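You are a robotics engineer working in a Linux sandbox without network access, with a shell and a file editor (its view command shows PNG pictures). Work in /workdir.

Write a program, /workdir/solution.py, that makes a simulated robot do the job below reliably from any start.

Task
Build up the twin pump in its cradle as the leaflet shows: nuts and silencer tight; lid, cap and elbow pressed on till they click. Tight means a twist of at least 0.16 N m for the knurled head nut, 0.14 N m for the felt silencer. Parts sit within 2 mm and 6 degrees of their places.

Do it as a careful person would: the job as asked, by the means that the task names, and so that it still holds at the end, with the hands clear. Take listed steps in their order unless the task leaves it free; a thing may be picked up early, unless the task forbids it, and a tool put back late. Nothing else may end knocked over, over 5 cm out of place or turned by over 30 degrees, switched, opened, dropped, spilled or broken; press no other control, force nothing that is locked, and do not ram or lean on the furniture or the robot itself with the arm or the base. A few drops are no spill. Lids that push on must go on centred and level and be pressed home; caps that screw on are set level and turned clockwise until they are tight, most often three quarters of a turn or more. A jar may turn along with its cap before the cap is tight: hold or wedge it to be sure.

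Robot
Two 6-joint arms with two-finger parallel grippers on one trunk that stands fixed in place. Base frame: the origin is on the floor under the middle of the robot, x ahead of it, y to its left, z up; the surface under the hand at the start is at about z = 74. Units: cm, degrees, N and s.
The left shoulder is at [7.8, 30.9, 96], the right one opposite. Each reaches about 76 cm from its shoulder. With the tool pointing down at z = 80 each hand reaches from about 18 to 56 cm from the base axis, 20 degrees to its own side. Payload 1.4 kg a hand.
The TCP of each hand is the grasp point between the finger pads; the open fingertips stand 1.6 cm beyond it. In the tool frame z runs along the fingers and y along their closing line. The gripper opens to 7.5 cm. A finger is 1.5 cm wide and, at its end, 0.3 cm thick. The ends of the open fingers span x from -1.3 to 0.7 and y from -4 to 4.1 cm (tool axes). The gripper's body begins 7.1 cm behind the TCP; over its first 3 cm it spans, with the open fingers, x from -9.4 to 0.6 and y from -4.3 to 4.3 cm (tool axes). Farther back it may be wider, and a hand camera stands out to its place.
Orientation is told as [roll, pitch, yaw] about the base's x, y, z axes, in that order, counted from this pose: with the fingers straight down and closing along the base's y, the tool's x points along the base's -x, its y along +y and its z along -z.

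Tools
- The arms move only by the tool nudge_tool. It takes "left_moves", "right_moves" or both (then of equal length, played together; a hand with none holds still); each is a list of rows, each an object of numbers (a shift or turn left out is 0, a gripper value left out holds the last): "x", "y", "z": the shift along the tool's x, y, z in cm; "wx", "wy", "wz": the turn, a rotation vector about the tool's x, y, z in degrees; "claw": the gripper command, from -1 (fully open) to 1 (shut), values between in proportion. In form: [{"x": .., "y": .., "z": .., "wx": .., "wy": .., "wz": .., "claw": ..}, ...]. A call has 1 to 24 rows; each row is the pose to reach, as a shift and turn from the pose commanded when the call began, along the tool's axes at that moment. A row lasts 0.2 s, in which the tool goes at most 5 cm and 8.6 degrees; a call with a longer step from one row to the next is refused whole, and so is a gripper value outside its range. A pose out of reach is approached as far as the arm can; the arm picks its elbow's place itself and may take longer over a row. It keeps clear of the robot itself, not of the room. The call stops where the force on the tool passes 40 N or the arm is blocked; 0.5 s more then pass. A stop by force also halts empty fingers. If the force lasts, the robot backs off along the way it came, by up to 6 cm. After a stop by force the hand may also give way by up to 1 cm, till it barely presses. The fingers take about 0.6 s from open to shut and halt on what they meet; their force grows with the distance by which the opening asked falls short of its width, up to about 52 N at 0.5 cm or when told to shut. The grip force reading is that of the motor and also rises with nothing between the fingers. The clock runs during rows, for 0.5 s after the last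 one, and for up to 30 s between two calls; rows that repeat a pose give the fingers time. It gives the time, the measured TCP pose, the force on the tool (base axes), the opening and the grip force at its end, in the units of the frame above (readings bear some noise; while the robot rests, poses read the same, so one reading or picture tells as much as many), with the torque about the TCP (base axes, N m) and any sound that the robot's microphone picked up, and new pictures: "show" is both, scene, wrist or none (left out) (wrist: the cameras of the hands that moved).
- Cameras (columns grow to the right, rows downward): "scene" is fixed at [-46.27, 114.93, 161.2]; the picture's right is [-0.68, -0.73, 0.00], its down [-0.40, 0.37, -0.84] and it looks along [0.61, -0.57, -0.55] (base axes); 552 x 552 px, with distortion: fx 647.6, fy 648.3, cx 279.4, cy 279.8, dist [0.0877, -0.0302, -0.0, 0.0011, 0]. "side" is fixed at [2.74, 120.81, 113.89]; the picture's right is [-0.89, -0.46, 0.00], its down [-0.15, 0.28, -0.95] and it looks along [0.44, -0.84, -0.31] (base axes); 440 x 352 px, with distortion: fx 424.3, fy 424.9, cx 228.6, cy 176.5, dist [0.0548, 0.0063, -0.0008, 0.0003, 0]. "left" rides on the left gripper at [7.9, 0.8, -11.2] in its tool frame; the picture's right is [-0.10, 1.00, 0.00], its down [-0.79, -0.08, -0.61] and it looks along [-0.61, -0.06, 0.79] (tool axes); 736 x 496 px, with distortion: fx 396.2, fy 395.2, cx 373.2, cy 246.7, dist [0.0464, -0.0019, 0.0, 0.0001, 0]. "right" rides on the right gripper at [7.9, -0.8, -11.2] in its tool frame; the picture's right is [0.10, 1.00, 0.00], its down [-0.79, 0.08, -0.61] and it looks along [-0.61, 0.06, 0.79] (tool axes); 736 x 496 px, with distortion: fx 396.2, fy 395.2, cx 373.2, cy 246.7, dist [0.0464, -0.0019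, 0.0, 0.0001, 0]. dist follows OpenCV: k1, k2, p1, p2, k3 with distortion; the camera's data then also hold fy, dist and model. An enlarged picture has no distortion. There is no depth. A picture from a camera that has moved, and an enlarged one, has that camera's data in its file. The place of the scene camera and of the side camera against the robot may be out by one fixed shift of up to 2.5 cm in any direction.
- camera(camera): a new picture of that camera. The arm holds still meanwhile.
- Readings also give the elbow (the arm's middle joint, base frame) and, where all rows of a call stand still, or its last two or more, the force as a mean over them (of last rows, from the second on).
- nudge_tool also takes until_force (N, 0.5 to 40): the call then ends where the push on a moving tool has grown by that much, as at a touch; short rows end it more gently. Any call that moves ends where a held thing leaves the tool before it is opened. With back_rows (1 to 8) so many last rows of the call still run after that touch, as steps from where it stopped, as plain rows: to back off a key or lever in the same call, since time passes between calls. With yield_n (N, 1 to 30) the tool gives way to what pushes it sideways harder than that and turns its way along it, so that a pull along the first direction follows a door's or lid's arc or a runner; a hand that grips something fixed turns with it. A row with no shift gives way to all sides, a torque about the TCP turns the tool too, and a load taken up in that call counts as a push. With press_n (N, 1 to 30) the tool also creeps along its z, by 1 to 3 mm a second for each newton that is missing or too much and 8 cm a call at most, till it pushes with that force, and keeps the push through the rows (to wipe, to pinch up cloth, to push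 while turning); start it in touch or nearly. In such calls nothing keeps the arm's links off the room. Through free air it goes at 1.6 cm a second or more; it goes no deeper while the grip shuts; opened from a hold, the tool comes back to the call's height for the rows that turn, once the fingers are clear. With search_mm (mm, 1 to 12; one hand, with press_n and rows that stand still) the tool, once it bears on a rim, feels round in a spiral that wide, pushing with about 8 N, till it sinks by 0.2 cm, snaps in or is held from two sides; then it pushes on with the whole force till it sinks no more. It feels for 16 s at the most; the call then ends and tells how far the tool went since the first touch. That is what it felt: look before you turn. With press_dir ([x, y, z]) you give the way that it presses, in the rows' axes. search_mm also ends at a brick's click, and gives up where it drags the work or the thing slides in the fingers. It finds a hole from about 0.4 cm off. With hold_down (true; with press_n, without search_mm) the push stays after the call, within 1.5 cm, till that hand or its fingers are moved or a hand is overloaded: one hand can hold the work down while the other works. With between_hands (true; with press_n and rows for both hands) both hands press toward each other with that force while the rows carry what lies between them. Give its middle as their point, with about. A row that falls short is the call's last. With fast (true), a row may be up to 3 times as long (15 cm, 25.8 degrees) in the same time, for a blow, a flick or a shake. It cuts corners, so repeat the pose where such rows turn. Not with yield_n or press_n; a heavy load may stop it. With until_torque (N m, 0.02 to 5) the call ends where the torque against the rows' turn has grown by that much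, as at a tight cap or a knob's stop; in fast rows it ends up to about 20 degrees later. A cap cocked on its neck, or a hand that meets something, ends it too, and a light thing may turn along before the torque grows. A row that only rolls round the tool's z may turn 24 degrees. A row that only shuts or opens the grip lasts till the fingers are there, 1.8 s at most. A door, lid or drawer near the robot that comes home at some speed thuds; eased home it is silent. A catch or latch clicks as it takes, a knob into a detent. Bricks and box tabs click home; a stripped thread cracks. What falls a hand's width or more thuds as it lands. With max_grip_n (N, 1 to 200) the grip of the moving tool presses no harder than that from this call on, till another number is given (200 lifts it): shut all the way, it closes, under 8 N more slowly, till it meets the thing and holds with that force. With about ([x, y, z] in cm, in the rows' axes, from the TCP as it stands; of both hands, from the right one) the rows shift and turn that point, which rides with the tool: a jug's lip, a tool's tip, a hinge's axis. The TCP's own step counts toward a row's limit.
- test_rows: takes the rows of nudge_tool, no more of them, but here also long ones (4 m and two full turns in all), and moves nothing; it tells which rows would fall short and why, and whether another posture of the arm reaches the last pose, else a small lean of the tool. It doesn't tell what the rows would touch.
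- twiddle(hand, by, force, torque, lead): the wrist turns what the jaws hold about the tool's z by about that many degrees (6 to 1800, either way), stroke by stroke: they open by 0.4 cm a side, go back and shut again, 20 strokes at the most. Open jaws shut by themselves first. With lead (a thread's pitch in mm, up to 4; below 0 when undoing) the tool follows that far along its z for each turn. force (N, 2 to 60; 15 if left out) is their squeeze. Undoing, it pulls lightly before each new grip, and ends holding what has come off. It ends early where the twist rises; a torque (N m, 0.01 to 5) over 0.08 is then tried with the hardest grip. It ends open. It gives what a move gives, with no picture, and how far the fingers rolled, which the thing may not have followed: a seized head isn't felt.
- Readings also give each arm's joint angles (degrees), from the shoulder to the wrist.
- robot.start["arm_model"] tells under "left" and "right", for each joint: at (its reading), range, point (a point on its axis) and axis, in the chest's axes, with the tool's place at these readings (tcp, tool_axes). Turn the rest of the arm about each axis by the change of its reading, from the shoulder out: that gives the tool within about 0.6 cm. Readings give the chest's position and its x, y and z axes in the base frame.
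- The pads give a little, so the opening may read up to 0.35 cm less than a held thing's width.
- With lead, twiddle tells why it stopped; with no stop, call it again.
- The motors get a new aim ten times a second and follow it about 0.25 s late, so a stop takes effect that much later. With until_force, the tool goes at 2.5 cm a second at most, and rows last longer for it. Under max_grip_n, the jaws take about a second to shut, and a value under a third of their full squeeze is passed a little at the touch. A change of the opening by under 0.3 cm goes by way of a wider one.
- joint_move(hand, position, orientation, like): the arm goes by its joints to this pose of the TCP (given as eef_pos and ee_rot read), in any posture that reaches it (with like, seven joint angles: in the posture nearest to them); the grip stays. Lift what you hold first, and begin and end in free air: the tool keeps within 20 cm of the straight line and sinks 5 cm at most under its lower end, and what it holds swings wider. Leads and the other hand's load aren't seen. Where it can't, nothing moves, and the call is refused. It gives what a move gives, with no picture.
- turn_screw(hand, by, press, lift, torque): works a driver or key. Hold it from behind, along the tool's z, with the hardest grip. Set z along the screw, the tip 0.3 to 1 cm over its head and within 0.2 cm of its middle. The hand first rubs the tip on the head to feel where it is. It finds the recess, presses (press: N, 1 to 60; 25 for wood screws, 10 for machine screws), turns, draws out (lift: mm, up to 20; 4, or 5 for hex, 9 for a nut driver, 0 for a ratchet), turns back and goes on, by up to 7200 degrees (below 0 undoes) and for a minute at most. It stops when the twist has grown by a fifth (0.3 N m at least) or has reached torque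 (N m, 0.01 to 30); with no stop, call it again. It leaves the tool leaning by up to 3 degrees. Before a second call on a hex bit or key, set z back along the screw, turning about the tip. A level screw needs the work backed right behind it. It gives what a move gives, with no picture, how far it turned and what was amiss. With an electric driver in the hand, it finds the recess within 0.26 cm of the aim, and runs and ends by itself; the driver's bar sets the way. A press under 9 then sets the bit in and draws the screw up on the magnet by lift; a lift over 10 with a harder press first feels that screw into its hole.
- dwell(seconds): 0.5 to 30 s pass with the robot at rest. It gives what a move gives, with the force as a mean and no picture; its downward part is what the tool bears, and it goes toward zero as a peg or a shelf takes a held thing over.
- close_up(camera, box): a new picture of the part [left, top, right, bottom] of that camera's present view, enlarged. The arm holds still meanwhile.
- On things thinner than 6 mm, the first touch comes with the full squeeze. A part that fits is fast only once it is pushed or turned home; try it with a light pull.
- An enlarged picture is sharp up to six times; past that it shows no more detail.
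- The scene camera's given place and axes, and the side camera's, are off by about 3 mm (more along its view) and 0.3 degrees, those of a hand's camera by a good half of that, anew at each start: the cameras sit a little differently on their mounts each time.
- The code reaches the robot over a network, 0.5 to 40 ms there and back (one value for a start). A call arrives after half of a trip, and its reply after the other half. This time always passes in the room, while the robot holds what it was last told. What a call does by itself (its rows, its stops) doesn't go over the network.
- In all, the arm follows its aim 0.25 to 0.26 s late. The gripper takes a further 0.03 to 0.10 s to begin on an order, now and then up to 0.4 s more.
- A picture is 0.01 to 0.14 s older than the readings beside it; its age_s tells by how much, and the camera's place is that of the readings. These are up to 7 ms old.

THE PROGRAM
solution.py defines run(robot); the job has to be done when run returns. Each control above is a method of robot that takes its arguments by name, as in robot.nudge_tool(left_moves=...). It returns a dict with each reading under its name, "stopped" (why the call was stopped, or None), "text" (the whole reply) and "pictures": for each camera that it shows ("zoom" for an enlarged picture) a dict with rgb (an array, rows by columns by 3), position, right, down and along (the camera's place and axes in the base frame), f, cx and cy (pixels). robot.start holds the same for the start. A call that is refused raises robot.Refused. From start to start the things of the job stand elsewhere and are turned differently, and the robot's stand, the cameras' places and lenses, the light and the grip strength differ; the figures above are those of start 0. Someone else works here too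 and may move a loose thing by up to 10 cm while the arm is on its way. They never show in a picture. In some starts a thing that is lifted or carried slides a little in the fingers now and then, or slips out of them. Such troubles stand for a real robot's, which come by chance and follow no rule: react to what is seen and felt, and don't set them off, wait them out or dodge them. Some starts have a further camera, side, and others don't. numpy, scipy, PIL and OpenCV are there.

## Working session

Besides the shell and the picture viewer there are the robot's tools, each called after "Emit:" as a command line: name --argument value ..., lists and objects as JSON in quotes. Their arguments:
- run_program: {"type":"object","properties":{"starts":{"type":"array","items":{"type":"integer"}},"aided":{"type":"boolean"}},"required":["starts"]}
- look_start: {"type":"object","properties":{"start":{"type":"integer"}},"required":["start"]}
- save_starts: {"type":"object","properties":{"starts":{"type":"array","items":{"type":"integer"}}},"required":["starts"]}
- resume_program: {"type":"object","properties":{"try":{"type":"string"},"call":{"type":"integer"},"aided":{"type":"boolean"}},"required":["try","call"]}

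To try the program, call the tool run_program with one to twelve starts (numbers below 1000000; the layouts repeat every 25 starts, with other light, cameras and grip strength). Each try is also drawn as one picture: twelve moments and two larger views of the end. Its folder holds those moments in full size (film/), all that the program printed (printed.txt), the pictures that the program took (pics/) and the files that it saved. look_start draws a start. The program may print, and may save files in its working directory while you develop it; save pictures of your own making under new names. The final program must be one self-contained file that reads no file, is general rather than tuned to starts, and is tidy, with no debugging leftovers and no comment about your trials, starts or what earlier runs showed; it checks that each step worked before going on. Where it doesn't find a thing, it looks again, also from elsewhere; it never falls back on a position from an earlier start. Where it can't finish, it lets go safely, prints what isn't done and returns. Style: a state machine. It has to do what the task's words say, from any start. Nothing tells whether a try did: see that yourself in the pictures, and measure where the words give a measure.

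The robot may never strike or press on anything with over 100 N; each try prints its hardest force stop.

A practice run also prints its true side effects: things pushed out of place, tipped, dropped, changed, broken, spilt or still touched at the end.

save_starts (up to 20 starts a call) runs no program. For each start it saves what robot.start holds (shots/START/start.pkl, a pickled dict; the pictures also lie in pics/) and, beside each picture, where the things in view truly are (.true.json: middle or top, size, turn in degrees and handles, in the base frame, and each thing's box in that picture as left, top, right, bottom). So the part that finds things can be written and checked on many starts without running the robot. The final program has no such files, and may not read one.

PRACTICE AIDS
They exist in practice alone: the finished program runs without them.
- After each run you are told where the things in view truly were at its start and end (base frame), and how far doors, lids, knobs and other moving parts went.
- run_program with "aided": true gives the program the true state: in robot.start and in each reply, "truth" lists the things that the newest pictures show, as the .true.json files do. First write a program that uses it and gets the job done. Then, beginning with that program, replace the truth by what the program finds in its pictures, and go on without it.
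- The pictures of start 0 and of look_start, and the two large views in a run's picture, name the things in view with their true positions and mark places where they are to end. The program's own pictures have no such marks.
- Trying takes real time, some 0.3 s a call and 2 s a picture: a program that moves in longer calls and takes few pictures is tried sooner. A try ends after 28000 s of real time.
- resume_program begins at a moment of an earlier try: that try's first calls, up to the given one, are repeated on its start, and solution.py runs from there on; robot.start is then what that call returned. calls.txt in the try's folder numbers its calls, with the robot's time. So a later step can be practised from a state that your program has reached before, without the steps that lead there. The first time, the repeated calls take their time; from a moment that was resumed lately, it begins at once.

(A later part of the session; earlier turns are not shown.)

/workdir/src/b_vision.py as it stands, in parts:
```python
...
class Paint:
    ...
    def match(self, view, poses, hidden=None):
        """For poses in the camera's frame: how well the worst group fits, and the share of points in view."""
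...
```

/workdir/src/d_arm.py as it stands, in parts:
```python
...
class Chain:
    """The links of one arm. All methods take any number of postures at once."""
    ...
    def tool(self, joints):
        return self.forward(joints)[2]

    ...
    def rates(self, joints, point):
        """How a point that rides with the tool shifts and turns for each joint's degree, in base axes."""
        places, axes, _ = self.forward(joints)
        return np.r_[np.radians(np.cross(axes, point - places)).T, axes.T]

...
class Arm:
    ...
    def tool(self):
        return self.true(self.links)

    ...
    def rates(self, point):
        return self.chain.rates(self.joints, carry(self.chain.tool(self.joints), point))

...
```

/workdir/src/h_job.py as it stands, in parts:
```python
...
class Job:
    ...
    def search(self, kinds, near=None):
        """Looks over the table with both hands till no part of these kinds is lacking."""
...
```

```bash
cd /workdir; for s in 3 6 13 17; do echo == $s; sed -n '/RAKE/,$p' runs/023_start$s/log.txt | grep -vE "   (bear|grip|scan|fit pump)" | sed -E 's/ +/ /g; s/np.float64//' | cut -c1-190; done
```

```text
== 3
 55 126.7 RAKE black head r 72.8 (45, 0, -90, (0.920618129877596)) 5
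 58 139.1 fit black head 0.97 202 [ 0.14 -0.14 -0.43 0.19 0.43 -0.66]
 60 141.6 fit black head 0.94 176 [ 0.09 -0.09 -0.04 -0. 0.17 -0.03]
 64 145.3 settle True [-0.05 0.08 -0.15 -0.41 0.93 0.11]
 64 145.3 over [ 0.05 -0.08 0.75] 51.31 [ 0.23 0.75 0.07 -0.81 0.5 -0.43] [-10.6 -5.3 3.7]
 65 146.3 half [-0.15 -0.1 0.21] 51.74 [ 0.03 1.06 0.11 0.63 0.27 -0.43] [0. 0.3 2.2]
 66 147.2 full [-0.27 0.11 -0.01] 52.12 [ 0.06 2.42 0.88 1.56 0.82 -0.81] [3.9 2.5 2.9]
 68 149.0 pull [-1.03 -0.3 -0.03] 60.90 [-0.24 0.68 1.78 3.81 0.71 -0.97] [6.8 2.3 0.8]
 70 150.8 pull [-2.3 -0.85 -0.13] 68.70 [-0.35 0.35 1.46 5.14 0.8 -1.03] [ 8.8 3.6 -1.3]
 72 152.7 pull [-4.23 -1.6 -0.14] 77.28 [-0.4 0.32 1.6 5.39 0.2 -0.92] [ 5.6 2.1 -0.9]
 76 155.4 fit black head 0.99 191 [ 3.56 -1.23 0.03 -0. 0.03 0.1 ]
 76 155.4 MOVED [-0.41 0. 0.01] 0.11
 76 155.4 RAKE black head r 72.8 (40, 0, -90, (1.0)) 3
 78 160.2 fit black head 0.97 202 [ 0.2 -0.23 0.01 0.08 0.09 -0.06]
 80 162.8 fit black head 0.95 194 [ 0.15 -0.03 -0.01 -0.06 0.09 -0.02]
 82 164.8 settle True [-0.14 -0.06 -0.25 -0.24 1.72 0.05]
 82 164.8 over [0.14 0.06 0.85] 38.78 [ 0.22 0.98 0.4 -0.35 0.31 0.38] [5.2 2.8 2.1]
 83 165.8 half [0.06 0.03 0.72] 39.10 [ 0.01 0.99 -0.3 0.45 0.22 -0.25] [-2.3 -0.9 1.3]
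 84 166.8 full [-0.29 0.04 0.07] 39.43 [ 0.04 1.36 0.13 0.46 0.53 -0.46] [2. 1.1 1.2]
 86 168.8 pull [-1.01 -0.3 0.08] 50.49 [-0.25 -0.14 1.51 2.72 0.22 -0.51] [15.7 6.5 -2.8]
 88 170.6 pull [-2.48 -1.04 -0.17] 60.19 [-0.31 -0.15 0.75 3.46 0.31 -0.72] [-0.8 -1.2 1.3]
 90 172.7 pull [-4.29 -1.65 -0.15] 69.58 [-0.27 -0.41 1.24 3.1 0.62 -0.08] [ 8. 3. -1.6]
 94 175.4 fit black head 0.99 197 [ 3.48 -1.2 0.05 0.03 -0.06 0.23]
 94 175.4 MOVED [-0.45 -0.02 0.01] 0.25
 94 175.4 RAKE valve plate r 60.7 (45, 0, 0, 0) 3
 96 180.3 fit valve plate 1.00 24 [-0.03 -0.25 0.02 -0.02 0. -0.53]
 98 182.6 fit valve plate 0.98 138 [ 0.06 -0.33 0.1 -0.12 0.37 -0.49]
 99 183.8 settle True [ 0.16 0.02 -0.15 0.52 -0.12 0.33]
 99 183.8 over [-0.16 -0.02 0.75] 38.14 [ 0.09 1.49 -1.89 0.21 -0.5 0.41] [-8.3 1.9 2.9]
 100 184.8 half [-0.2 0.19 0.51] 38.90 [ 0.11 1.05 -1.14 1.1 -0.1 -0.04] [-4.5 0.6 1.4]
 101 185.7 full [-0.53 0.16 -0.12] 39.52 [-0.08 1.41 -0.6 0.87 -0.22 -0.02] [6. 0.1 0.5]
 103 187.8 pull [-1.06 0.31 -0.15] 50.56 [ 0.01 -0.21 1.15 3.06 0.01 -0.02] [17.5 -3.2 -2.1]
 105 189.6 pull [-2.53 0.63 0.09] 59.73 [-0. 0.08 0.96 2.91 0.11 -0.05] [ 8.5 -1.7 0.2]
 107 191.6 pull [-4.53 0.96 0.12] 69.50 [ 0.04 0.05 1.1 2.57 -0.25 -0.02] [ 6.8 -1.1 0.8]
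 111 194.4 fit valve plate 0.00 0 [0. 0. 0. 0. 0. 0.]
 112 194.4 fit valve plate 0.99 58 [ 0.81 -0.22 0.1 -0.14 -0.02 -0.82]
 113 194.4 fit valve plate 0.99 59 [-1.04 0.4 0.11 -0.13 -0.04 -0.79]
 113 194.4 MOVED [-1.07 0.26 0.02] -0.83
== 6
 47 113.0 RAKE black head r 73.6 (45, 0, 90, (0.9349621345393331)) 7
 50 124.9 fit black head 0.96 227 [-0.36 -0.45 -0.05 0.51 0.08 0.12]
 52 127.5 fit black head 0.96 227 [-0.02 0.05 -0.06 0.32 0.02 0.14]
 53 129.0 settle True [-0.08 0.1 -0.11 0.04 0.69 0.62]
 53 129.0 over [ 0.08 -0.1 0.71] 50.87 [ 0.21 0.99 -0.79 -0.3 -0.41 -0.1 ] [-13.7 -5. 3.7]
 54 129.9 half [-0.05 -0.25 -0.01] 50.70 [ 0.05 1.31 0.56 0.98 -0.74 0.34] [-7.8 -2.5 3.3]
 55 130.9 full [ 0.3 -0.21 -0.24] 49.45 [-0.05 2.57 2.69 2.68 -1.8 0.49] [-9.9 -2.6 8.2]
 57 132.6 pull [-0.27 -0.33 -0.17] 58.73 [ 0.31 1.47 2.03 5.99 -1.09 1.67] [7.7 3.8 2.2]
 59 134.4 pull [-1.58 -1.01 -0.26] 66.76 [ 0.45 1.31 1.9 7.28 -1.06 1.54] [12.1 5.7 0.3]
 61 136.2 pull [-3.24 -1.88 -0.24] 75.94 [ 0.5 0.97 1.77 7.06 -0.48 1.34] [9.6 4.8 0.4]
 65 138.9 fit black head 0.98 156 [ 4.05 -0.07 0.06 0.13 -0.07 0.01]
 65 138.9 MOVED [-0.1 -0.02 0.01] 0.07
 65 138.9 RAKE black head r 73.2 (45, 0, 90, (0.6900407322864766)) 10
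 67 145.4 fit black head 0.95 199 [0.01 0.19 0.01 0.23 0.07 0.16]
 69 147.9 fit black head 0.96 222 [ 0.04 -0.07 0.01 0.2 -0.05 -0.06]
 72 150.7 settle True [ 0.14 0.02 0.09 -0.58 -0.13 -0.16]
 72 150.7 over [-0.14 -0.02 0.51] 49.07 [-0.25 0.68 0.04 0.29 -0.41 -0.41] [-6.9 -3. 0.2]
 73 151.6 half [-0.24 -0.16 -0.13] 49.07 [-0.1 1.9 1.19 1.34 -1.06 0.61] [-5.2 -2.2 4.7]
 74 152.6 full [ 0.16 -0.11 -0.38] 49.60 [ 0. 4.28 2.18 5.38 -2.06 1.43] [0.1 0.5 9.5]
 76 154.4 pull [-0.3 -0.33 -0.33] 59.25 [ 0.2 2.48 2.84 7.81 -1.9 1.85] [5.9 2.9 3.9]
 78 156.1 pull [-1.54 -0.94 -0.43] 67.41 [ 0.35 2.1 2.51 10.03 -1.81 1.59] [13.7 6.9 0.1]
 80 158.1 pull [-3.27 -1.81 -0.47] 75.99 [ 0.39 1.63 2.91 9.89 -1.31 1.78] [6.8 4.7 0.9]
 84 160.8 fit black head 0.97 165 [ 3.94 -0.23 0.05 0.04 0.01 -0.06]
 84 160.8 MOVED [-0.09 -0.2 0. ] -0.02
 84 160.8 RAKE valve plate r 65.2 (50, 0, 90, 0) 3
 86 163.4 fit valve plate 1.00 210 [-0.54 -0.52 -0.01 -0.06 0.01 1.44]
 88 165.9 fit valve plate 0.96 190 [-0.02 -0.08 -0.01 0.06 -0.04 0.02]
 89 167.2 settle True [-0.07 -0.07 -0.1 0.13 0.84 0.31]
 89 167.2 over [0.07 0.07 0.7 ] 47.05 [ 0.27 0.52 0.42 -0.81 -0.51 -0.37] [11.6 2.2 -0.9]
 90 168.2 half [-0.05 -0.09 0.49] 46.97 [ 0.02 0.68 0.09 0.07 -0.41 0.12] [-10.3 -1.6 3.8]
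 91 169.1 full [-0.25 0.04 -0.05] 46.67 [ 0.14 1. 0.76 0.61 -0.47 0.32] [ 6.7 1.1 -0.6]
 93 171.0 pull [-1.35 -0.18 -0.02] 56.70 [0.09 0.2 0.88 2.22 0.02 0.66] [16.1 2.4 -3. ]
 95 172.5 pull [-2.75 -0.54 -0.12] 64.49 [ 0.18 -0.16 1.3 2.2 -0.22 0.8 ] [ 7.5 1.8 -0.9]
 97 174.3 pull [-4.62 -0.85 0.01] 74.43 [ 0.32 -0.13 0.68 3.53 -0.47 0.59] [ 9. 2.8 -1.7]
 101 177.0 fit valve plate 1.00 211 [ 2.19 -1.78 -0.03 0.01 0.04 0.6 ]
 101 177.0 MOVED [-1.23 -0.21 -0. ] 0.59
== 13
 44 100.5 RAKE black head r 61.0 (55, 0, -90, 0) 3
 46 106.7 fit black head 0.97 227 [-0.21 0.18 0.23 -0.22 -0.34 -0.06]
 48 109.2 fit black head 0.96 196 [ 0.02 0.06 -0.02 -0.09 -0.19 -0.07]
 49 110.5 settle True [-0.1 0.11 -0.13 -0.52 0.91 -0.33]
 49 110.5 over [ 0.1 -0.11 0.73] 83.61 [ 0.09 0.48 -0.17 -0.66 0.65 0.27] [-4.7 -0.5 3.9]
 50 111.4 half [ 0.03 -0.07 0.68] 83.74 [ 0.13 0.58 0.33 0.22 0.08 -0.23] [2.6 0.9 1.4]
 51 112.4 full [-0.46 -0.17 -0.15] 84.42 [ 0.19 0.94 0.22 0.52 0.25 -0.35] [-1.4 -1. 0.4]
 53 113.7 pull [-1.63 -0.64 -0.22] 90.16 [-0.09 -0.26 1.15 2.54 -0.03 -0.52] [ 6. 2.8 -2.8]
 55 115.1 pull [-2.98 -1.32 -0.08] 95.71 [-0.17 -0.23 0.78 3.23 -0.01 -0.69] [ 6.7 2. -1.2]
 57 116.7 pull [-4.82 -1.94 -0.14] 102.02 [-0.2 -0.43 0.99 3.18 -0.33 -0.67] [ 5.1 1.7 -1.9]
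 61 119.4 fit black head 0.99 228 [ 1.37 -2.96 -0.03 0.04 -0.04 1.21]
 61 119.4 MOVED [-0.81 -0.33 -0. ] 1.23
 61 119.4 RAKE black head r 59.8 (45, 0, -90, 0) 3
 63 121.8 fit black head 0.98 227 [0.11 0.05 0.02 0.2 0.12 0.11]
 65 124.1 fit black head 0.95 199 [-0.06 -0.08 0.01 -0.11 -0.06 -0.19]
 67 126.0 settle True [-0.15 -0.05 -0.2 -0.81 0.84 -0.13]
 67 126.0 over [0.15 0.05 0.8 ] 77.43 [ 0.11 0.87 -0.74 0.95 0.4 -0.29] [0.6 0.5 1.3]
 68 127.0 half [0.13 0.06 0.77] 77.49 [ 0.15 0.73 -0.03 0.56 0.3 -0.2 ] [0.6 0.1 2.2]
 69 127.9 full [-0.18 -0.01 0.29] 77.73 [ 0.19 1.23 0.2 0.51 0.58 -0.39] [-0.4 0.2 2.4]
 71 129.3 pull [-1.2 -0.44 -0.05] 83.44 [-0.11 -0.42 1.29 2.1 0.04 -0.57] [ 6.6 3.5 -1.7]
 73 130.9 pull [-2.63 -1.18 -0. ] 89.39 [-0.19 -0.25 0.93 2.23 0.16 -0.82] [ 7.6 3.4 -0.1]
 75 132.5 pull [-4.47 -1.96 -0. ] 96.35 [-0.24 -0.35 0.91 2.27 0.12 -0.54] [ 7.8 2.9 -2.9]
 79 135.3 fit black head 0.99 228 [ 1.49 -3.27 0.03 -0.03 -0.08 0.61]
 79 135.3 MOVED [-0.48 -0.15 0. ] 0.64
 79 135.3 RAKE black head r 59.4 (45, 0, -90, (0.7223481268296865)) 5
 81 141.5 fit black head 0.96 175 [ 0.07 -0.06 0.04 -0.1 -0.12 0. ]
 83 143.9 fit black head 0.96 189 [-0.13 0.02 -0.03 -0.05 0.15 -0.13]
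 84 145.2 settle True [ 0. 0.12 0.08 -0.22 0.14 -0.01]
 84 145.2 over [-0. -0.12 0.52] 100.76 [ 0.11 0.61 -0.65 -0.73 0.64 0.41] [-4. -2.2 3.1]
 85 146.1 half [-0.17 -0.17 0.14] 100.96 [ 0.11 0.68 0.08 0.86 0.38 -0.31] [-0.1 0. 2.7]
 86 147.1 full [-0.29 -0.13 -0.1 ] 101.07 [ 0.16 1.75 0.79 1.54 1.15 -0.65] [-1.2 0.2 5. ]
 88 148.5 pull [-1.19 -0.76 -0.24] 106.03 [-0.37 0.04 1.08 4.05 0.43 -1.17] [ 7.9 4.5 -4.5]
 90 150.1 pull [-2.71 -1.05 -0.28] 109.84 [-0.11 -0.01 1.7 3.84 0.62 -0.86] [ 5.4 1.3 -1. ]
 92 151.8 pull [-4.53 -1.94 -0.27] 116.06 [-0.31 -0.11 1.16 3.52 0.33 -0.62] [ 5.5 2.3 -1.2]
 96 154.6 fit black head 0.98 181 [ 1.57 -3.68 0.01 0.03 -0.05 -0.01]
 96 154.6 MOVED [-0.08 -0.06 0.01] -0.00
== 17
 57 139.4 RAKE nut r 70.1 (55, 0, 90, 0) 2
 59 143.3 fit nut 0.95 116 [ 0.07 -0.16 -0.01 -0.08 0.18 -0.01]
 61 145.8 fit nut 0.95 116 [ 0.1 -0.05 0.06 0.03 0.04 0.02]
 63 148.1 settle True [-0.12 -0.02 -0.15 0.2 0.79 -0.42]
 63 148.1 over [0.12 0.02 0.75] 47.11 [ 0.18 0.62 -0.08 -0.63 0.43 0.41] [-10.1 13. 4.9]
 64 149.0 half [0.06 0.21 0.52] 47.39 [ 0. 0.77 -0.18 0.3 0.13 -0.12] [-8.2 10.1 4.2]
 65 150.0 full [-0.13 0.42 -0.22] 47.58 [ 0.04 0.71 0.24 0.85 0.38 -0.47] [-1.3 1.6 2.1]
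 67 151.8 pull [-1.02 1.16 -0.18] 57.45 [-0.12 -0.2 1.12 2.53 -0.26 -0.42] [ 7.7 -7.7 -2.5]
 69 153.5 pull [-1.9 2.42 -0.11] 65.69 [-0.03 -0.08 1.03 2.36 -0.23 -0.4 ] [ 5.7 -6.6 -1.5]
 71 155.1 pull [-3.45 4.57 -1.45] 75.20 [-0.29 -0.89 0.79 1.46 -0.27 -0.49] [ 7.2 -9.4 -5. ]
 75 157.9 fit nut 0.29 117 [ 0.67 -0.85 0.04 -0.14 -0.12 0.01]
 76 157.9 fit nut 0.29 117 [-0.61 0.62 -0. -0.1 -0.1 -0.01]
 77 157.9 fit nut 0.25 117 [-1.88 2.13 -0.01 -0.11 -0.07 -0.01]
 77 157.9 lost
 80 168.0 MOVED [-2. 2.66 -0.04] -0.00
 80 168.0 RAKE nut r 67.0 None 2
 80 168.0 RAKE valve plate r 58.3 (45, 0, 0, 0) 3
 82 172.5 fit valve plate 0.00 0 [0. 0. 0. 0. 0. 0.]
 84 174.6 fit valve plate 0.99 105 [ 0.08 0.27 0.04 0.13 -0.23 -0.21]
 85 175.8 settle True [-0. -0.07 -0.25 0.25 -0.24 -0.23]
 85 175.8 over [0. 0.07 0.85] 62.86 [ 0.19 0.89 -0.27 -0.96 0.86 -0.26] [-3.2 1. 2.1]
 86 176.8 half [-0.36 0.25 0.35] 63.64 [ 0.08 0.58 -0.44 0.41 0.12 0.06] [-9.8 5.1 2. ]
 87 177.8 full [-0.51 0.4 0.05] 63.91 [-0.05 1.15 0.46 0.64 -0.15 0.05] [ 5.3 -1.6 2. ]
 89 179.2 pull [-1.39 0.66 0.07] 71.48 [ 0.09 0. 1.16 2.34 -0.05 0.16] [14. -6.8 -2.7]
 91 181.0 pull [-2.8 1.55 -0.02] 78.58 [ 0.11 0.09 0.67 2.58 -0.17 0.16] [-3.3 0.7 1.8]
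 93 182.7 pull [-4.6 2.28 -0.04] 86.31 [-0.1 -0.12 0.88 2.57 -0.08 0.13] [ 7.2 -3.9 -0.1]
 97 185.5 fit valve plate 0.42 48 [ 0.77 -1.43 0.04 -0.15 -0. -0.18]
 98 185.5 fit valve plate 0.99 122 [-1.52 -0.6 0.02 0.07 -0.14 0.05]
 98 185.5 MOVED [-0.39 0.08 0. ] 0.04
```

```bash
cd /workdir && grep -E "plan|swing|NUT AT|shut" runs/024_start2/log.txt | sed -E 's/ +/ /g; s/lag \[[^]]* ([-0-9.]+) ?\]/J6 \1/' | cut -c1-170
```

```text
 858 1105.7 plan 13 105.53 -114.47
 859 1108.5 swing [ 3.54 5.77 18.37] yaw -59.1 J6 -0.84 W [-11.62 0.48 -4.84 -0.09] tq 0.09 F [ 6.3 -0.3 2.9] w 1.96 
 862 1113.8 swing [ 3.29 6.42 18.57] yaw 105.5 J6 0.63 W [15.57 -1.37 6.44 0.22] tq -0.06 F [-7.6 0.8 -2. ] w 3.58 
 863 1113.8 NUT AT [ 3.37 6.01 17.89] 0.63 0.90
 865 1116.5 shut [ 3.32 6.27 18.28] yaw 105.5 J6 0.51 W [ 2.48 0.16 -2.42 0.09] tq -0.05 F [-0.1 0. 2.1] w 1.94 
 866 1122.1 swing [ 3.28 5.52 18.21] yaw -114.0 J6 -0.7 W [ 8.49 0.18 0.22 -0.42] tq 0.05 F [-4.2 0.9 -0.9] w 1.93 
 869 1128.0 swing [ 3.39 6.31 18.63] yaw 105.6 J6 0.44 W [12.12 -0.74 4.47 0.16] tq -0.12 F [-8.5 1.5 -2.2] w 3.54 
 870 1128.0 NUT AT [ 3.4 6. 17.84] 0.54 0.93
 874 1131.8 shut [ 3.31 6.27 18.38] yaw 105.7 J6 0.36 W [11.11 -0.65 3.17 0.1 ] tq -0.05 F [-4.3 0.4 0.1] w 1.98 
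 875 1136.6 swing [ 3.32 5.6 18.31] yaw -113.8 J6 -0.74 W [10.11 -0.24 0.34 -0.49] tq 0.11 F [-3.1 0.3 1.6] w 1.98 
 878 1142.5 swing [ 3.38 6.39 18.71] yaw 105.9 J6 0.3 W [10.41 -0.58 2.87 0.12] tq -0.06 F [-7.5 1.4 -3. ] w 3.56 
 879 1142.5 NUT AT [ 3.39 6. 17.77] 0.60 0.94
 883 1146.5 shut [ 3.39 6.26 18.29] yaw 105.4 J6 -0.36 W [ 5.74 0.29 -0.54 -0.1 ] tq 0.04 F [-6.6 0.2 -0.2] w 1.95 
 884 1151.8 swing [ 3.35 5.6 18.24] yaw -114.0 J6 -0.68 W [ 5.64 -0.04 -2.02 -0.31] tq 0.10 F [-1.2 -0.3 2.8] w 1.95 
 887 1157.7 swing [ 3.4 6.34 18.57] yaw 105.8 J6 0.24 W [10.23 -0.44 3.07 0.12] tq -0.11 F [-2.9 0.7 -0.3] w 3.55 
 888 1157.7 NUT AT [ 3.38 6. 17.71] 0.64 0.96
 890 1160.0 shut [ 3.34 6.37 18.23] yaw 105.7 J6 0.31 W [-0.29 0.23 -4.1 0.02] tq -0.08 F [0.1 0. 0.9] w 1.94 
 891 1165.8 swing [ 3.27 5.66 18.16] yaw -113.7 J6 -0.76 W [16.7 -0.32 3.7 -0.72] tq 0.12 F [-7.4 0.2 0. ] w 1.94 
 894 1171.7 swing [ 3.33 6.26 18.52] yaw 105.6 J6 0.37 W [14.02 -0.65 4.9 0.16] tq -0.12 F [-10.9 1.1 -3.1] w 3.52 
 895 1171.7 NUT AT [ 3.38 6. 17.64] 0.72 0.96
 900 1176.4 shut [ 3.33 6.32 18.1 ] yaw 105.8 J6 0.25 W [ 0.25 0.07 -1.91 0.05] tq -0.05 F [-0.7 -0.4 0.2] w 1.98 
 901 1182.8 swing [ 3.28 5.73 17.97] yaw -114.0 J6 -0.36 W [ 9.97 -0.74 0.32 -0.39] tq 0.11 F [-8.6 -0.1 -0.2] w 1.98 
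 904 1188.7 swing [ 3.16 6.45 18.37] yaw 105.5 J6 0.58 W [13.29 -1.08 4.24 0.16] tq -0.03 F [-7. -0.3 -2.3] w 3.57 
 905 1188.7 NUT AT [ 3.41 5.99 17.61] 0.68 0.89
 907 1191.0 shut [ 3.36 6.26 18.03] yaw 105.5 J6 0.48 W [ 2.55 0.17 -2.33 0.1 ] tq -0.06 F [ 1.6 -0.6 2.9] w 1.98 
 908 1197.0 swing [ 3.28 5.65 17.98] yaw -113.8 J6 -0.64 W [10.9 -0.29 1.05 -0.49] tq 0.14 F [-6.3 -0.5 0. ] w 1.98 
 911 1203.0 swing [ 3.22 6.44 18.27] yaw 105.7 J6 0.44 W [ 8.3 -0.71 2.05 0.09] tq -0.09 F [-8.8 0.2 -2.4] w 3.54 
 912 1203.0 NUT AT [ 3.42 5.99 17.54] 0.46 0.86
 914 1205.3 shut [ 3.35 6.34 17.96] yaw 105.7 J6 0.41 W [ 3.68 -0.37 -0.98 0.09] tq -0.04 F [2.2 0.2 1.5] w 1.94 
 915 1211.7 swing [ 3.27 5.53 17.88] yaw -113.8 J6 -0.9 W [10.36 0.36 0.92 -0.51] tq 0.06 F [-12.9 1. 0.1] w 1.94 
 918 1217.6 swing [ 3.27 6.36 18.2 ] yaw 105.5 J6 0.57 W [15.82 -1.16 6.19 0.21] tq -0.07 F [-2. -0.1 -0.3] w 3.50 
 919 1217.6 NUT AT [ 3.43 5.98 17.49] 0.44 0.93
 921 1220.1 shut [ 3.35 6.34 17.8 ] yaw 106.0 J6 0.22 W [ 3.5 -0.07 -1.65 0.04] tq -0.08 F [-2.2 -0.1 0.2] w 1.98 
 922 1226.5 swing [ 3.28 5.58 17.78] yaw -114.1 J6 -0.59 W [10.78 0.19 1.34 -0.46] tq 0.13 F [-8.6 -0.3 -0.9] w 1.97 
 925 1232.5 swing [ 3.37 6.24 18.29] yaw 105.8 J6 0.19 W [12.98 -0.48 4.4 0.12] tq -0.08 F [-4.3 -0.7 -1. ] w 3.58 
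 926 1232.5 NUT AT [ 3.44 5.97 17.43] 0.81 0.92
 928 1234.9 shut [ 3.35 6.32 17.84] yaw 106.0 J6 -0.05 W [ 1.3 0.67 -3.2 -0.04] tq -0.02 F [-2.3 0.1 1.5] w 1.96 
 929 1240.9 swing [ 3.26 5.53 17.79] yaw -114.1 J6 -0.6 W [16.68 0.04 3.88 -0.68] tq 0.13 F [-6.4 0.5 0.6] w 1.96 
 932 1246.8 swing [ 3.21 6.35 18.14] yaw 105.3 J6 0.73 W [16.31 -1.27 6.1 0.22] tq -0.06 F [-7.6 0.7 -2.1] w 3.59 
 933 1246.8 NUT AT [ 3.43 5.98 17.37] 0.70 0.96
 935 1249.2 shut [ 3.37 6.33 17.75] yaw 105.8 J6 0.39 W [ 2.75 -0.01 -2.51 0.07] tq -0.02 F [ 0.9 -0.6 2.3] w 1.90 
 936 1250.8 swing [ 3.44 6.24 17.74] yaw 86.4 J6 -1.1 W [-7.26 1.5 -3.73 -0.23] tq 0.09 F [ 1.3 -0.9 -0.9] w 1.90 
 937 1252.3 swing [ 3.59 6.23 17.8 ] yaw 66.2 J6 -0.88 W [-9.1 1.78 -4.77 -0.19] tq 0.12 F [15.1 -1.2 4.5] w 1.90 
 938 1253.9 swing [ 3.71 6.23 17.75] yaw 46.2 J6 -0.86 W [-10.39 0.85 -5. -0.17] tq 0.07 F [ 9.3 -0.5 3.4] w 1.90 
 939 1255.5 swing [ 3.78 6.18 17.75] yaw 26.3 J6 -0.93 W [-5.84 0.22 -2.52 -0.14] tq 0.16 F [-2.2 -0.2 -0.6] w 1.90 
 940 1257.1 swing [ 3.8 5.98 17.75] yaw 6.3 J6 -1.01 W [-4.97 0.42 -1.94 -0.14] tq 0.11 F [8.1 0.4 3.2] w 1.90 
 941 1258.7 swing [ 3.81 5.84 17.72] yaw -13.8 J6 -1. W [ 7.85 -0.14 -0.06 -0.3 ] tq 0.17 F [-12.2 -0.2 0.3] w 1.90 
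 942 1260.3 swing [ 3.78 5.74 17.73] yaw -33.4 J6 -1.41 W [11.21 0.26 1.82 -0.53] tq 0.15 F [-4.6 0.1 1.1] w 1.92 
 943 1261.9 swing [ 3.73 5.62 17.72] yaw -53.4 J6 -1.48 W [ 8.5 0.56 0.62 -0.56] tq 0.19 F [-6.9 -0.1 -0.1] w 1.93 
 944 1263.5 swing [ 3.64 5.54 17.74] yaw -73.2 J6 -1.73 W [12.93 0.82 2.93 -0.83] tq 0.18 F [-1.5 0.6 2.5] w 1.93 
 945 1265.0 swing [ 3.48 5.53 17.72] yaw -92.3 J6 -2.45 W [ 7.94 1.8 0.36 -0.8 ] tq 0.32 F [-0.8 -1. 2. ] w 1.93 
 948 1270.8 swing [ 3.32 6.26 18.14] yaw 105.6 J6 0.32 W [ 8.79 -0.16 2.15 0.1 ] tq -0.10 F [-1.8 -0.9 -1. ] w 3.53 
 949 1270.8 NUT AT [ 3.4 6.01 17.26] 0.83 0.95
 952 1273.8 shut [ 3.32 6.21 17.69] yaw 105.9 J6 0.26 W [8.48 0.26 1.81 0.09] tq -0.06 F [-5.6 -0.3 0.8] w 2.00 
 953 1275.4 swing [ 3.45 6.18 17.74] yaw 87.1 J6 -2.13 W [-7.83 2.57 -4.76 -0.44] tq 0.19 F [12.3 -1.8 4.8] w 2.00 
 954 1277.0 swing [ 3.54 6.26 17.72] yaw 68.8 J6 -3.57 W [-6.76 1.94 -4.74 -0.71] tq 0.55 F [ 2. -0.7 -0.1] w 2.00 
 955 1278.6 swing [ 3.6 6.15 17.74] yaw 48.9 J6 -3.59 W [-11.87 1.99 -7.49 -0.69] tq 0.58 F [ 8.3 -1.4 4.3] w 1.94 
 956 1280.3 swing [ 3.68 6.09 17.73] yaw 29.8 J6 -4.26 W [-5.14 0.98 -3.57 -0.72] tq 0.77 F [-2.9 -2.1 -0.3] w 1.97 
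 957 1281.9 swing [ 3.6 6.05 17.74] yaw 7.6 J6 -2.24 W [-5.12 0.66 -3.54 -0.35] tq 0.35 F [10.1 -0.6 3.8] w 1.92 
 958 1283.5 swing [ 3.84 5.85 17.71] yaw -10.9 J6 -3.72 W [ 4.44 1.05 -2.46 -0.75] tq 0.56 F [ 1.9 -0.9 4.9] w 1.98 
 959 1285.1 swing [ 3.71 5.81 17.73] yaw -30.4 J6 -4.24 W [12.76 0.98 2.22 -1.06] tq 0.68 F [-0.7 -2.2 2.3] w 1.94 
 960 1286.7 swing [ 3.59 5.84 17.69] yaw -51.1 J6 -3.46 W [10.18 0.75 0.88 -0.93] tq 0.52 F [-3. -0.4 2.1] w 2.00 
 961 1288.3 swing [ 3.6 5.59 17.65] yaw -70.9 J6 -3.83 W [ 5.96 1.39 -0.37 -0.99] tq 0.62 F [-7.4 0.4 0.3] w 1.96 
 962 1289.8 swing [ 3.46 5.8 17.66] yaw -92.2 J6 -2.27 W [ 6.25 0.59 -0.97 -0.67] tq 0.33 F [-7.3 -0.2 1.4] w 1.96 
 965 1295.4 swing [ 3.39 6.35 18.04] yaw 105.5 J6 0.48 W [10.62 -0.63 3.33 0.16] tq -0.10 F [-3.3 0.6 -0.8] w 3.54 
 966 1295.4 NUT AT [ 3.41 5.98 17.28] 0.95 0.96
 969 1298.7 shut [ 3.27 6.25 17.73] yaw 105.4 J6 -0.34 W [ 6.51 0.36 0.52 -0.03] tq 0.01 F [-6.8 0.8 0.3] w 1.99 
 970 1300.3 swing [ 3.44 6.36 17.69] yaw 87.5 J6 -2.42 W [-9.97 2.43 -5.93 -0.53] tq 0.44 F [ 0.1 -1.1 1.4] w 1.93 
 971 1301.8 swing [ 3.7 6.66 17.72] yaw 69.5 J6 -4.01 W [-19.09 2.19 -10.71 -0.95] tq 0.58 F [ 7.3 -0.6 3.3] w 1.92 
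 972 1303.4 swing [ 4.25 6.74 17.75] yaw 46.9 J6 -1.13 W [-5.1 -0.64 -0.49 -0.14] tq 0.12 F [ 0.4 -0.2 -0.7] w 1.80 
 973 1305.1 swing [ 5.38 6.9 17.94] yaw 29.5 J6 -0.02 W [2.83 0.33 0.48 0.02] tq -0.07 F [-1.2 1. -1.1] w 0.00 stopped in row 5 (left hand): the held thing left the tool;
 974 1306.9 swing [ 5.15 6.49 17.92] yaw 6.3 J6 -0.59 W [-3.28 -0.41 3.82 -0.12] tq 0.09 F [8.8 0.4 2.3] w 0.00 
 975 1308.5 swing [ 5.17 6.2 17.9 ] yaw -14.3 J6 -0.24 W [ 7.29 -0.23 4.31 -0.29] tq 0.08 F [-0.7 0.7 2.1] w 0.00 
 976 1310.1 swing [ 5.15 5.9 17.88] yaw -34.9 J6 -0.04 W [14.08 0.19 8.2 -0.6 ] tq 0.08 F [-4.9 1. -0.9] w 0.00 
 977 1311.7 swing [ 5.06 5.58 17.86] yaw -55.1 J6 0.01 W [14.13 1.15 8.11 -0.85] tq 0.10 F [-5.7 0.4 0. ] w 0.00 
 978 1313.3 swing [ 4.9 5.36 17.81] yaw -75.2 J6 -0.04 W [10.95 1.66 6.15 -0.89] tq 0.07 F [-2.4 -0.4 1. ] w 0.00 
 979 1314.8 swing [ 4.73 5.42 17.76] yaw -95.4 J6 0.22 W [13.51 1.72 7.09 -0.95] tq 0.08 F [ 3.2 -0.7 2.8] w 0.00 
 982 1320.5 swing [ 2.92 5.99 18.03] yaw 105.2 J6 0.49 W [15.55 -0.34 4.55 0.08] tq -0.12 F [-3.8 -0.2 -2. ] w 3.59 
 983 1320.5 NUT AT [ 3.4 5.95 17.28] 0.77 0.91
 988 1325.1 shut [ 3.39 6.25 17.79] yaw 105.1 J6 -0.14 W [-3.94 1.52 -6.2 -0.15] tq 0.07 F [-0.7 0.2 0.5] w 1.97 
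 989 1326.6 swing [ 3.42 6.36 17.77] yaw 88.5 J6 -3.26 W [-7.09 2.38 -5.08 -0.66] tq 0.41 F [ 4.5 -0.1 2.6] w 1.99 
 990 1328.2 swing [ 3.52 6.15 17.78] yaw 69.5 J6 -4.22 W [-10.86 2.23 -7.33 -0.85] tq 0.60 F [ 8.9 -0.5 4.3] w 1.98 
 991 1329.9 swing [ 3.56 6.06 17.76] yaw 47.6 J6 -2.4 W [-10.03 1.6 -6.32 -0.47] tq 0.42 F [ 9.9 -1.8 6.2] w 1.92 
 992 1331.5 swing [ 3.81 6.16 17.77] yaw 29.3 J6 -3.77 W [-8.73 1.39 -4.96 -0.65] tq 0.51 F [ 4.5 -0.4 0.7] w 2.00 
 993 1333.1 swing [ 3.64 5.97 17.77] yaw 9.8 J6 -4.32 W [-5.39 1.59 -3.67 -0.71] tq 0.65 F [ 8.2 -1.8 3.6] w 1.94 
 994 1334.6 swing [ 3.49 5.87 17.74] yaw -12.7 J6 -1.98 W [ 7.54 0.2 -2.52 -0.45] tq 0.31 F [ 1.9 -0.5 6.1] w 1.92 
 995 1336.2 swing [ 3.75 5.74 17.74] yaw -31.2 J6 -3.47 W [12.21 0.68 2.06 -0.93] tq 0.50 F [-9.5 1.3 0.2] w 2.01 
 996 1337.9 swing [ 3.67 5.65 17.76] yaw -50.8 J6 -3.78 W [12.54 0.84 2.44 -1.13] tq 0.68 F [ 1.3 -0.9 3.5] w 1.94 
 997 1339.5 swing [ 3.46 5.82 17.7 ] yaw -72.1 J6 -2.38 W [12.73 0.07 1.96 -0.88] tq 0.44 F [-12. 0.1 0.8] w 1.94 
 998 1341.1 swing [ 3.39 5.61 17.68] yaw -91.0 J6 -3.68 W [13.35 1.25 2.9 -1.24] tq 0.59 F [-4.7 -0.7 -0.3] w 1.96 
1001 1346.6 swing [ 2.96 6.07 18.06] yaw 105.0 J6 0.6 W [12.3 -0.1 3.02 0.12] tq -0.07 F [-7.1 0.8 -2.1] w 3.58 
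1002 1346.6 NUT AT [ 3.36 5.95 17.3 ] 0.71 0.91
```

```bash
cd /workdir && grep -c crack runs/024_start2/texts.txt; cat > scratch/stiff.py <<'E'
from load import *
import re
X=[];Y=[]
for R in glob.glob('runs/023_*'):
    txt=open(R+'/texts.txt').read(); side='right' if R.endswith('17') else 'left'; ch=Chain(side)
    for l in open(R+'/log.txt'):
        m=re.match(r' *(\d+) +[\d.]+ (over|half|full|pull) \[.*?\] [\d.]+ \[(.*?)\]',l)
        if not m: continue
        b=txt.split('#%s '%m.group(1))[1].split('\n#')[0]; g=lambda k:np.array(json.loads(re.search(side+k+r': (\[.*?\])',b).group(1)))
        q=g('_joint angles')[[0,1,3,4,5,6]]; J=ch.rates(q,ch.tool(q)[:3,3]); Jm=np.r_[J[:3]*np.degrees(1)/100,J[3:]]
        tau=-Jm.T@np.r_[g('_wrist_force'),g('_ft_torque')]; lag=np.array(m.group(3).split(),float); X.append(lag);Y.append(tau)
        if R.endswith('t6'): print(m.group(2),lag,tau,g('_wrist_force'),g('_ft_torque'))
X=np.array(X);Y=np.array(Y)
for j in range(6): p=np.polyfit(X[:,j],Y[:,j],1); print(j,np.degrees(p[0]),p[1],np.std(Y[:,j]-np.polyval(p,X[:,j])))
E
./py scratch/stiff.py
```

```text
0
over [ 0.21  0.99 -0.79 -0.3  -0.41 -0.1 ] [ 0.88 -0.19 -2.19 -1.74 -0.8  -0.29] [-13.7  -5.    3.7] [0.04 0.02 0.02]
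half [ 0.05  1.31  0.56  0.98 -0.74  0.34] [ 0.68  0.53 -0.88 -0.89 -0.53 -0.08] [-7.8 -2.5  3.3] [ 0.    0.12 -0.02]
full [-0.05  2.57  2.69  2.68 -1.8   0.49] [ 1.21  3.4   0.64 -0.34 -0.91  0.05] [-9.9 -2.6  8.2] [ 0.02  0.11 -0.03]
pull [ 0.31  1.47  2.03  5.99 -1.09  1.67] [0.15 3.18 3.29 1.8  0.09 0.37] [7.7 3.8 2.2] [ 0.12 -0.07  0.  ]
pull [ 0.45  1.31  1.9   7.28 -1.06  1.54] [0.12 2.66 3.85 2.01 0.26 0.43] [12.1  5.7  0.3] [0.08 0.1  0.06]
pull [ 0.5   0.97  1.77  7.06 -0.48  1.34] [0.2  2.26 3.35 1.65 0.25 0.35] [9.6 4.8 0.4] [ 0.02  0.04 -0.03]
over [-0.25  0.68  0.04  0.29 -0.41 -0.41] [ 0.28 -1.13 -1.69 -1.08 -0.34 -0.29] [-6.9 -3.   0.2] [ 0.04 -0.1   0.1 ]
half [-0.1   1.9   1.19  1.34 -1.06  0.61] [ 0.18  1.96  0.39 -0.21 -0.38 -0.03] [-5.2 -2.2  4.7] [-0.04  0.07  0.01]
full [ 0.    4.28  2.18  5.38 -2.06  1.43] [ 0.31  6.31  3.9   1.65 -0.47  0.35] [0.1 0.5 9.5] [0.03 0.07 0.03]
pull [ 0.2   2.48  2.84  7.81 -1.9   1.85] [0.06 3.87 3.38 1.72 0.   0.41] [5.9 2.9 3.9] [ 0.12  0.   -0.02]
pull [ 0.35  2.1   2.51 10.03 -1.81  1.59] [0.37 3.13 4.5  2.36 0.26 0.46] [13.7  6.9  0.1] [ 0.17 -0.07  0.08]
pull [ 0.39  1.63  2.91  9.89 -1.31  1.78] [ 0.88  2.27  2.92  1.5  -0.01  0.27] [6.8 4.7 0.9] [ 0.08 -0.15 -0.02]
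over [ 0.27  0.52  0.42 -0.81 -0.51 -0.37] [-0.33  1.41  2.28  1.41  0.37  0.29] [11.6  2.2 -0.9] [0.05 0.15 0.1 ]
half [ 0.02  0.68  0.09  0.07 -0.41  0.12] [ 0.61  0.71 -0.83 -0.77 -0.61 -0.13] [-10.3  -1.6   3.8] [ 0.04 -0.06  0.  ]
full [ 0.14  1.    0.76  0.61 -0.47  0.32] [-0.38  0.74  1.25  0.76  0.31  0.21] [ 6.7  1.1 -0.6] [ 0.01  0.15 -0.02]
pull [0.09 0.2  0.88 2.22 0.02 0.66] [-1.09  0.96  2.88  1.67  0.89  0.36] [16.1  2.4 -3. ] [-0.01  0.13 -0.05]
pull [ 0.18 -0.16  1.3   2.2  -0.22  0.8 ] [-0.05  0.87  1.76  0.94  0.28  0.21] [ 7.5  1.8 -0.9] [ 0.03  0.01 -0.02]
pull [ 0.32 -0.13  0.68  3.53 -0.47  0.59] [0.3  0.6  1.99 0.91 0.32 0.22] [ 9.   2.8 -1.7] [-0.03  0.09 -0.07]
0 4.045727186484155 0.08649514084005776 0.42075685203031116
1 55.07682022524262 0.504482990479843 0.8736562503914229
2 71.64986790292065 0.380335997343816 1.1101292051661598
3 14.989062359131141 0.027856776572164156 0.8460036920970155
4 6.796779164994049 -0.036251312542904576 0.34565473810837494
5 12.751145877406596 -0.008258020414480573 0.127384911194662
```

```bash
cd /workdir; ls; wc -l src/*.py dev.py load.py
```

```text
__pycache__
dev.py
devlib.py
kin.py
load.py
pics
protos.py
py
runs
scratch
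shots
solution.py
src
start0
tools
   105 src/a_base.py
   409 src/b_vision.py
   173 src/c_parts.py
   170 src/c_parts_kinds.py
   372 src/d_arm.py
    95 src/e_route.py
   198 src/f_bench.py
   380 src/g_hand.py
   357 src/h_job.py
    84 dev.py
    22 load.py
  2365 total
```

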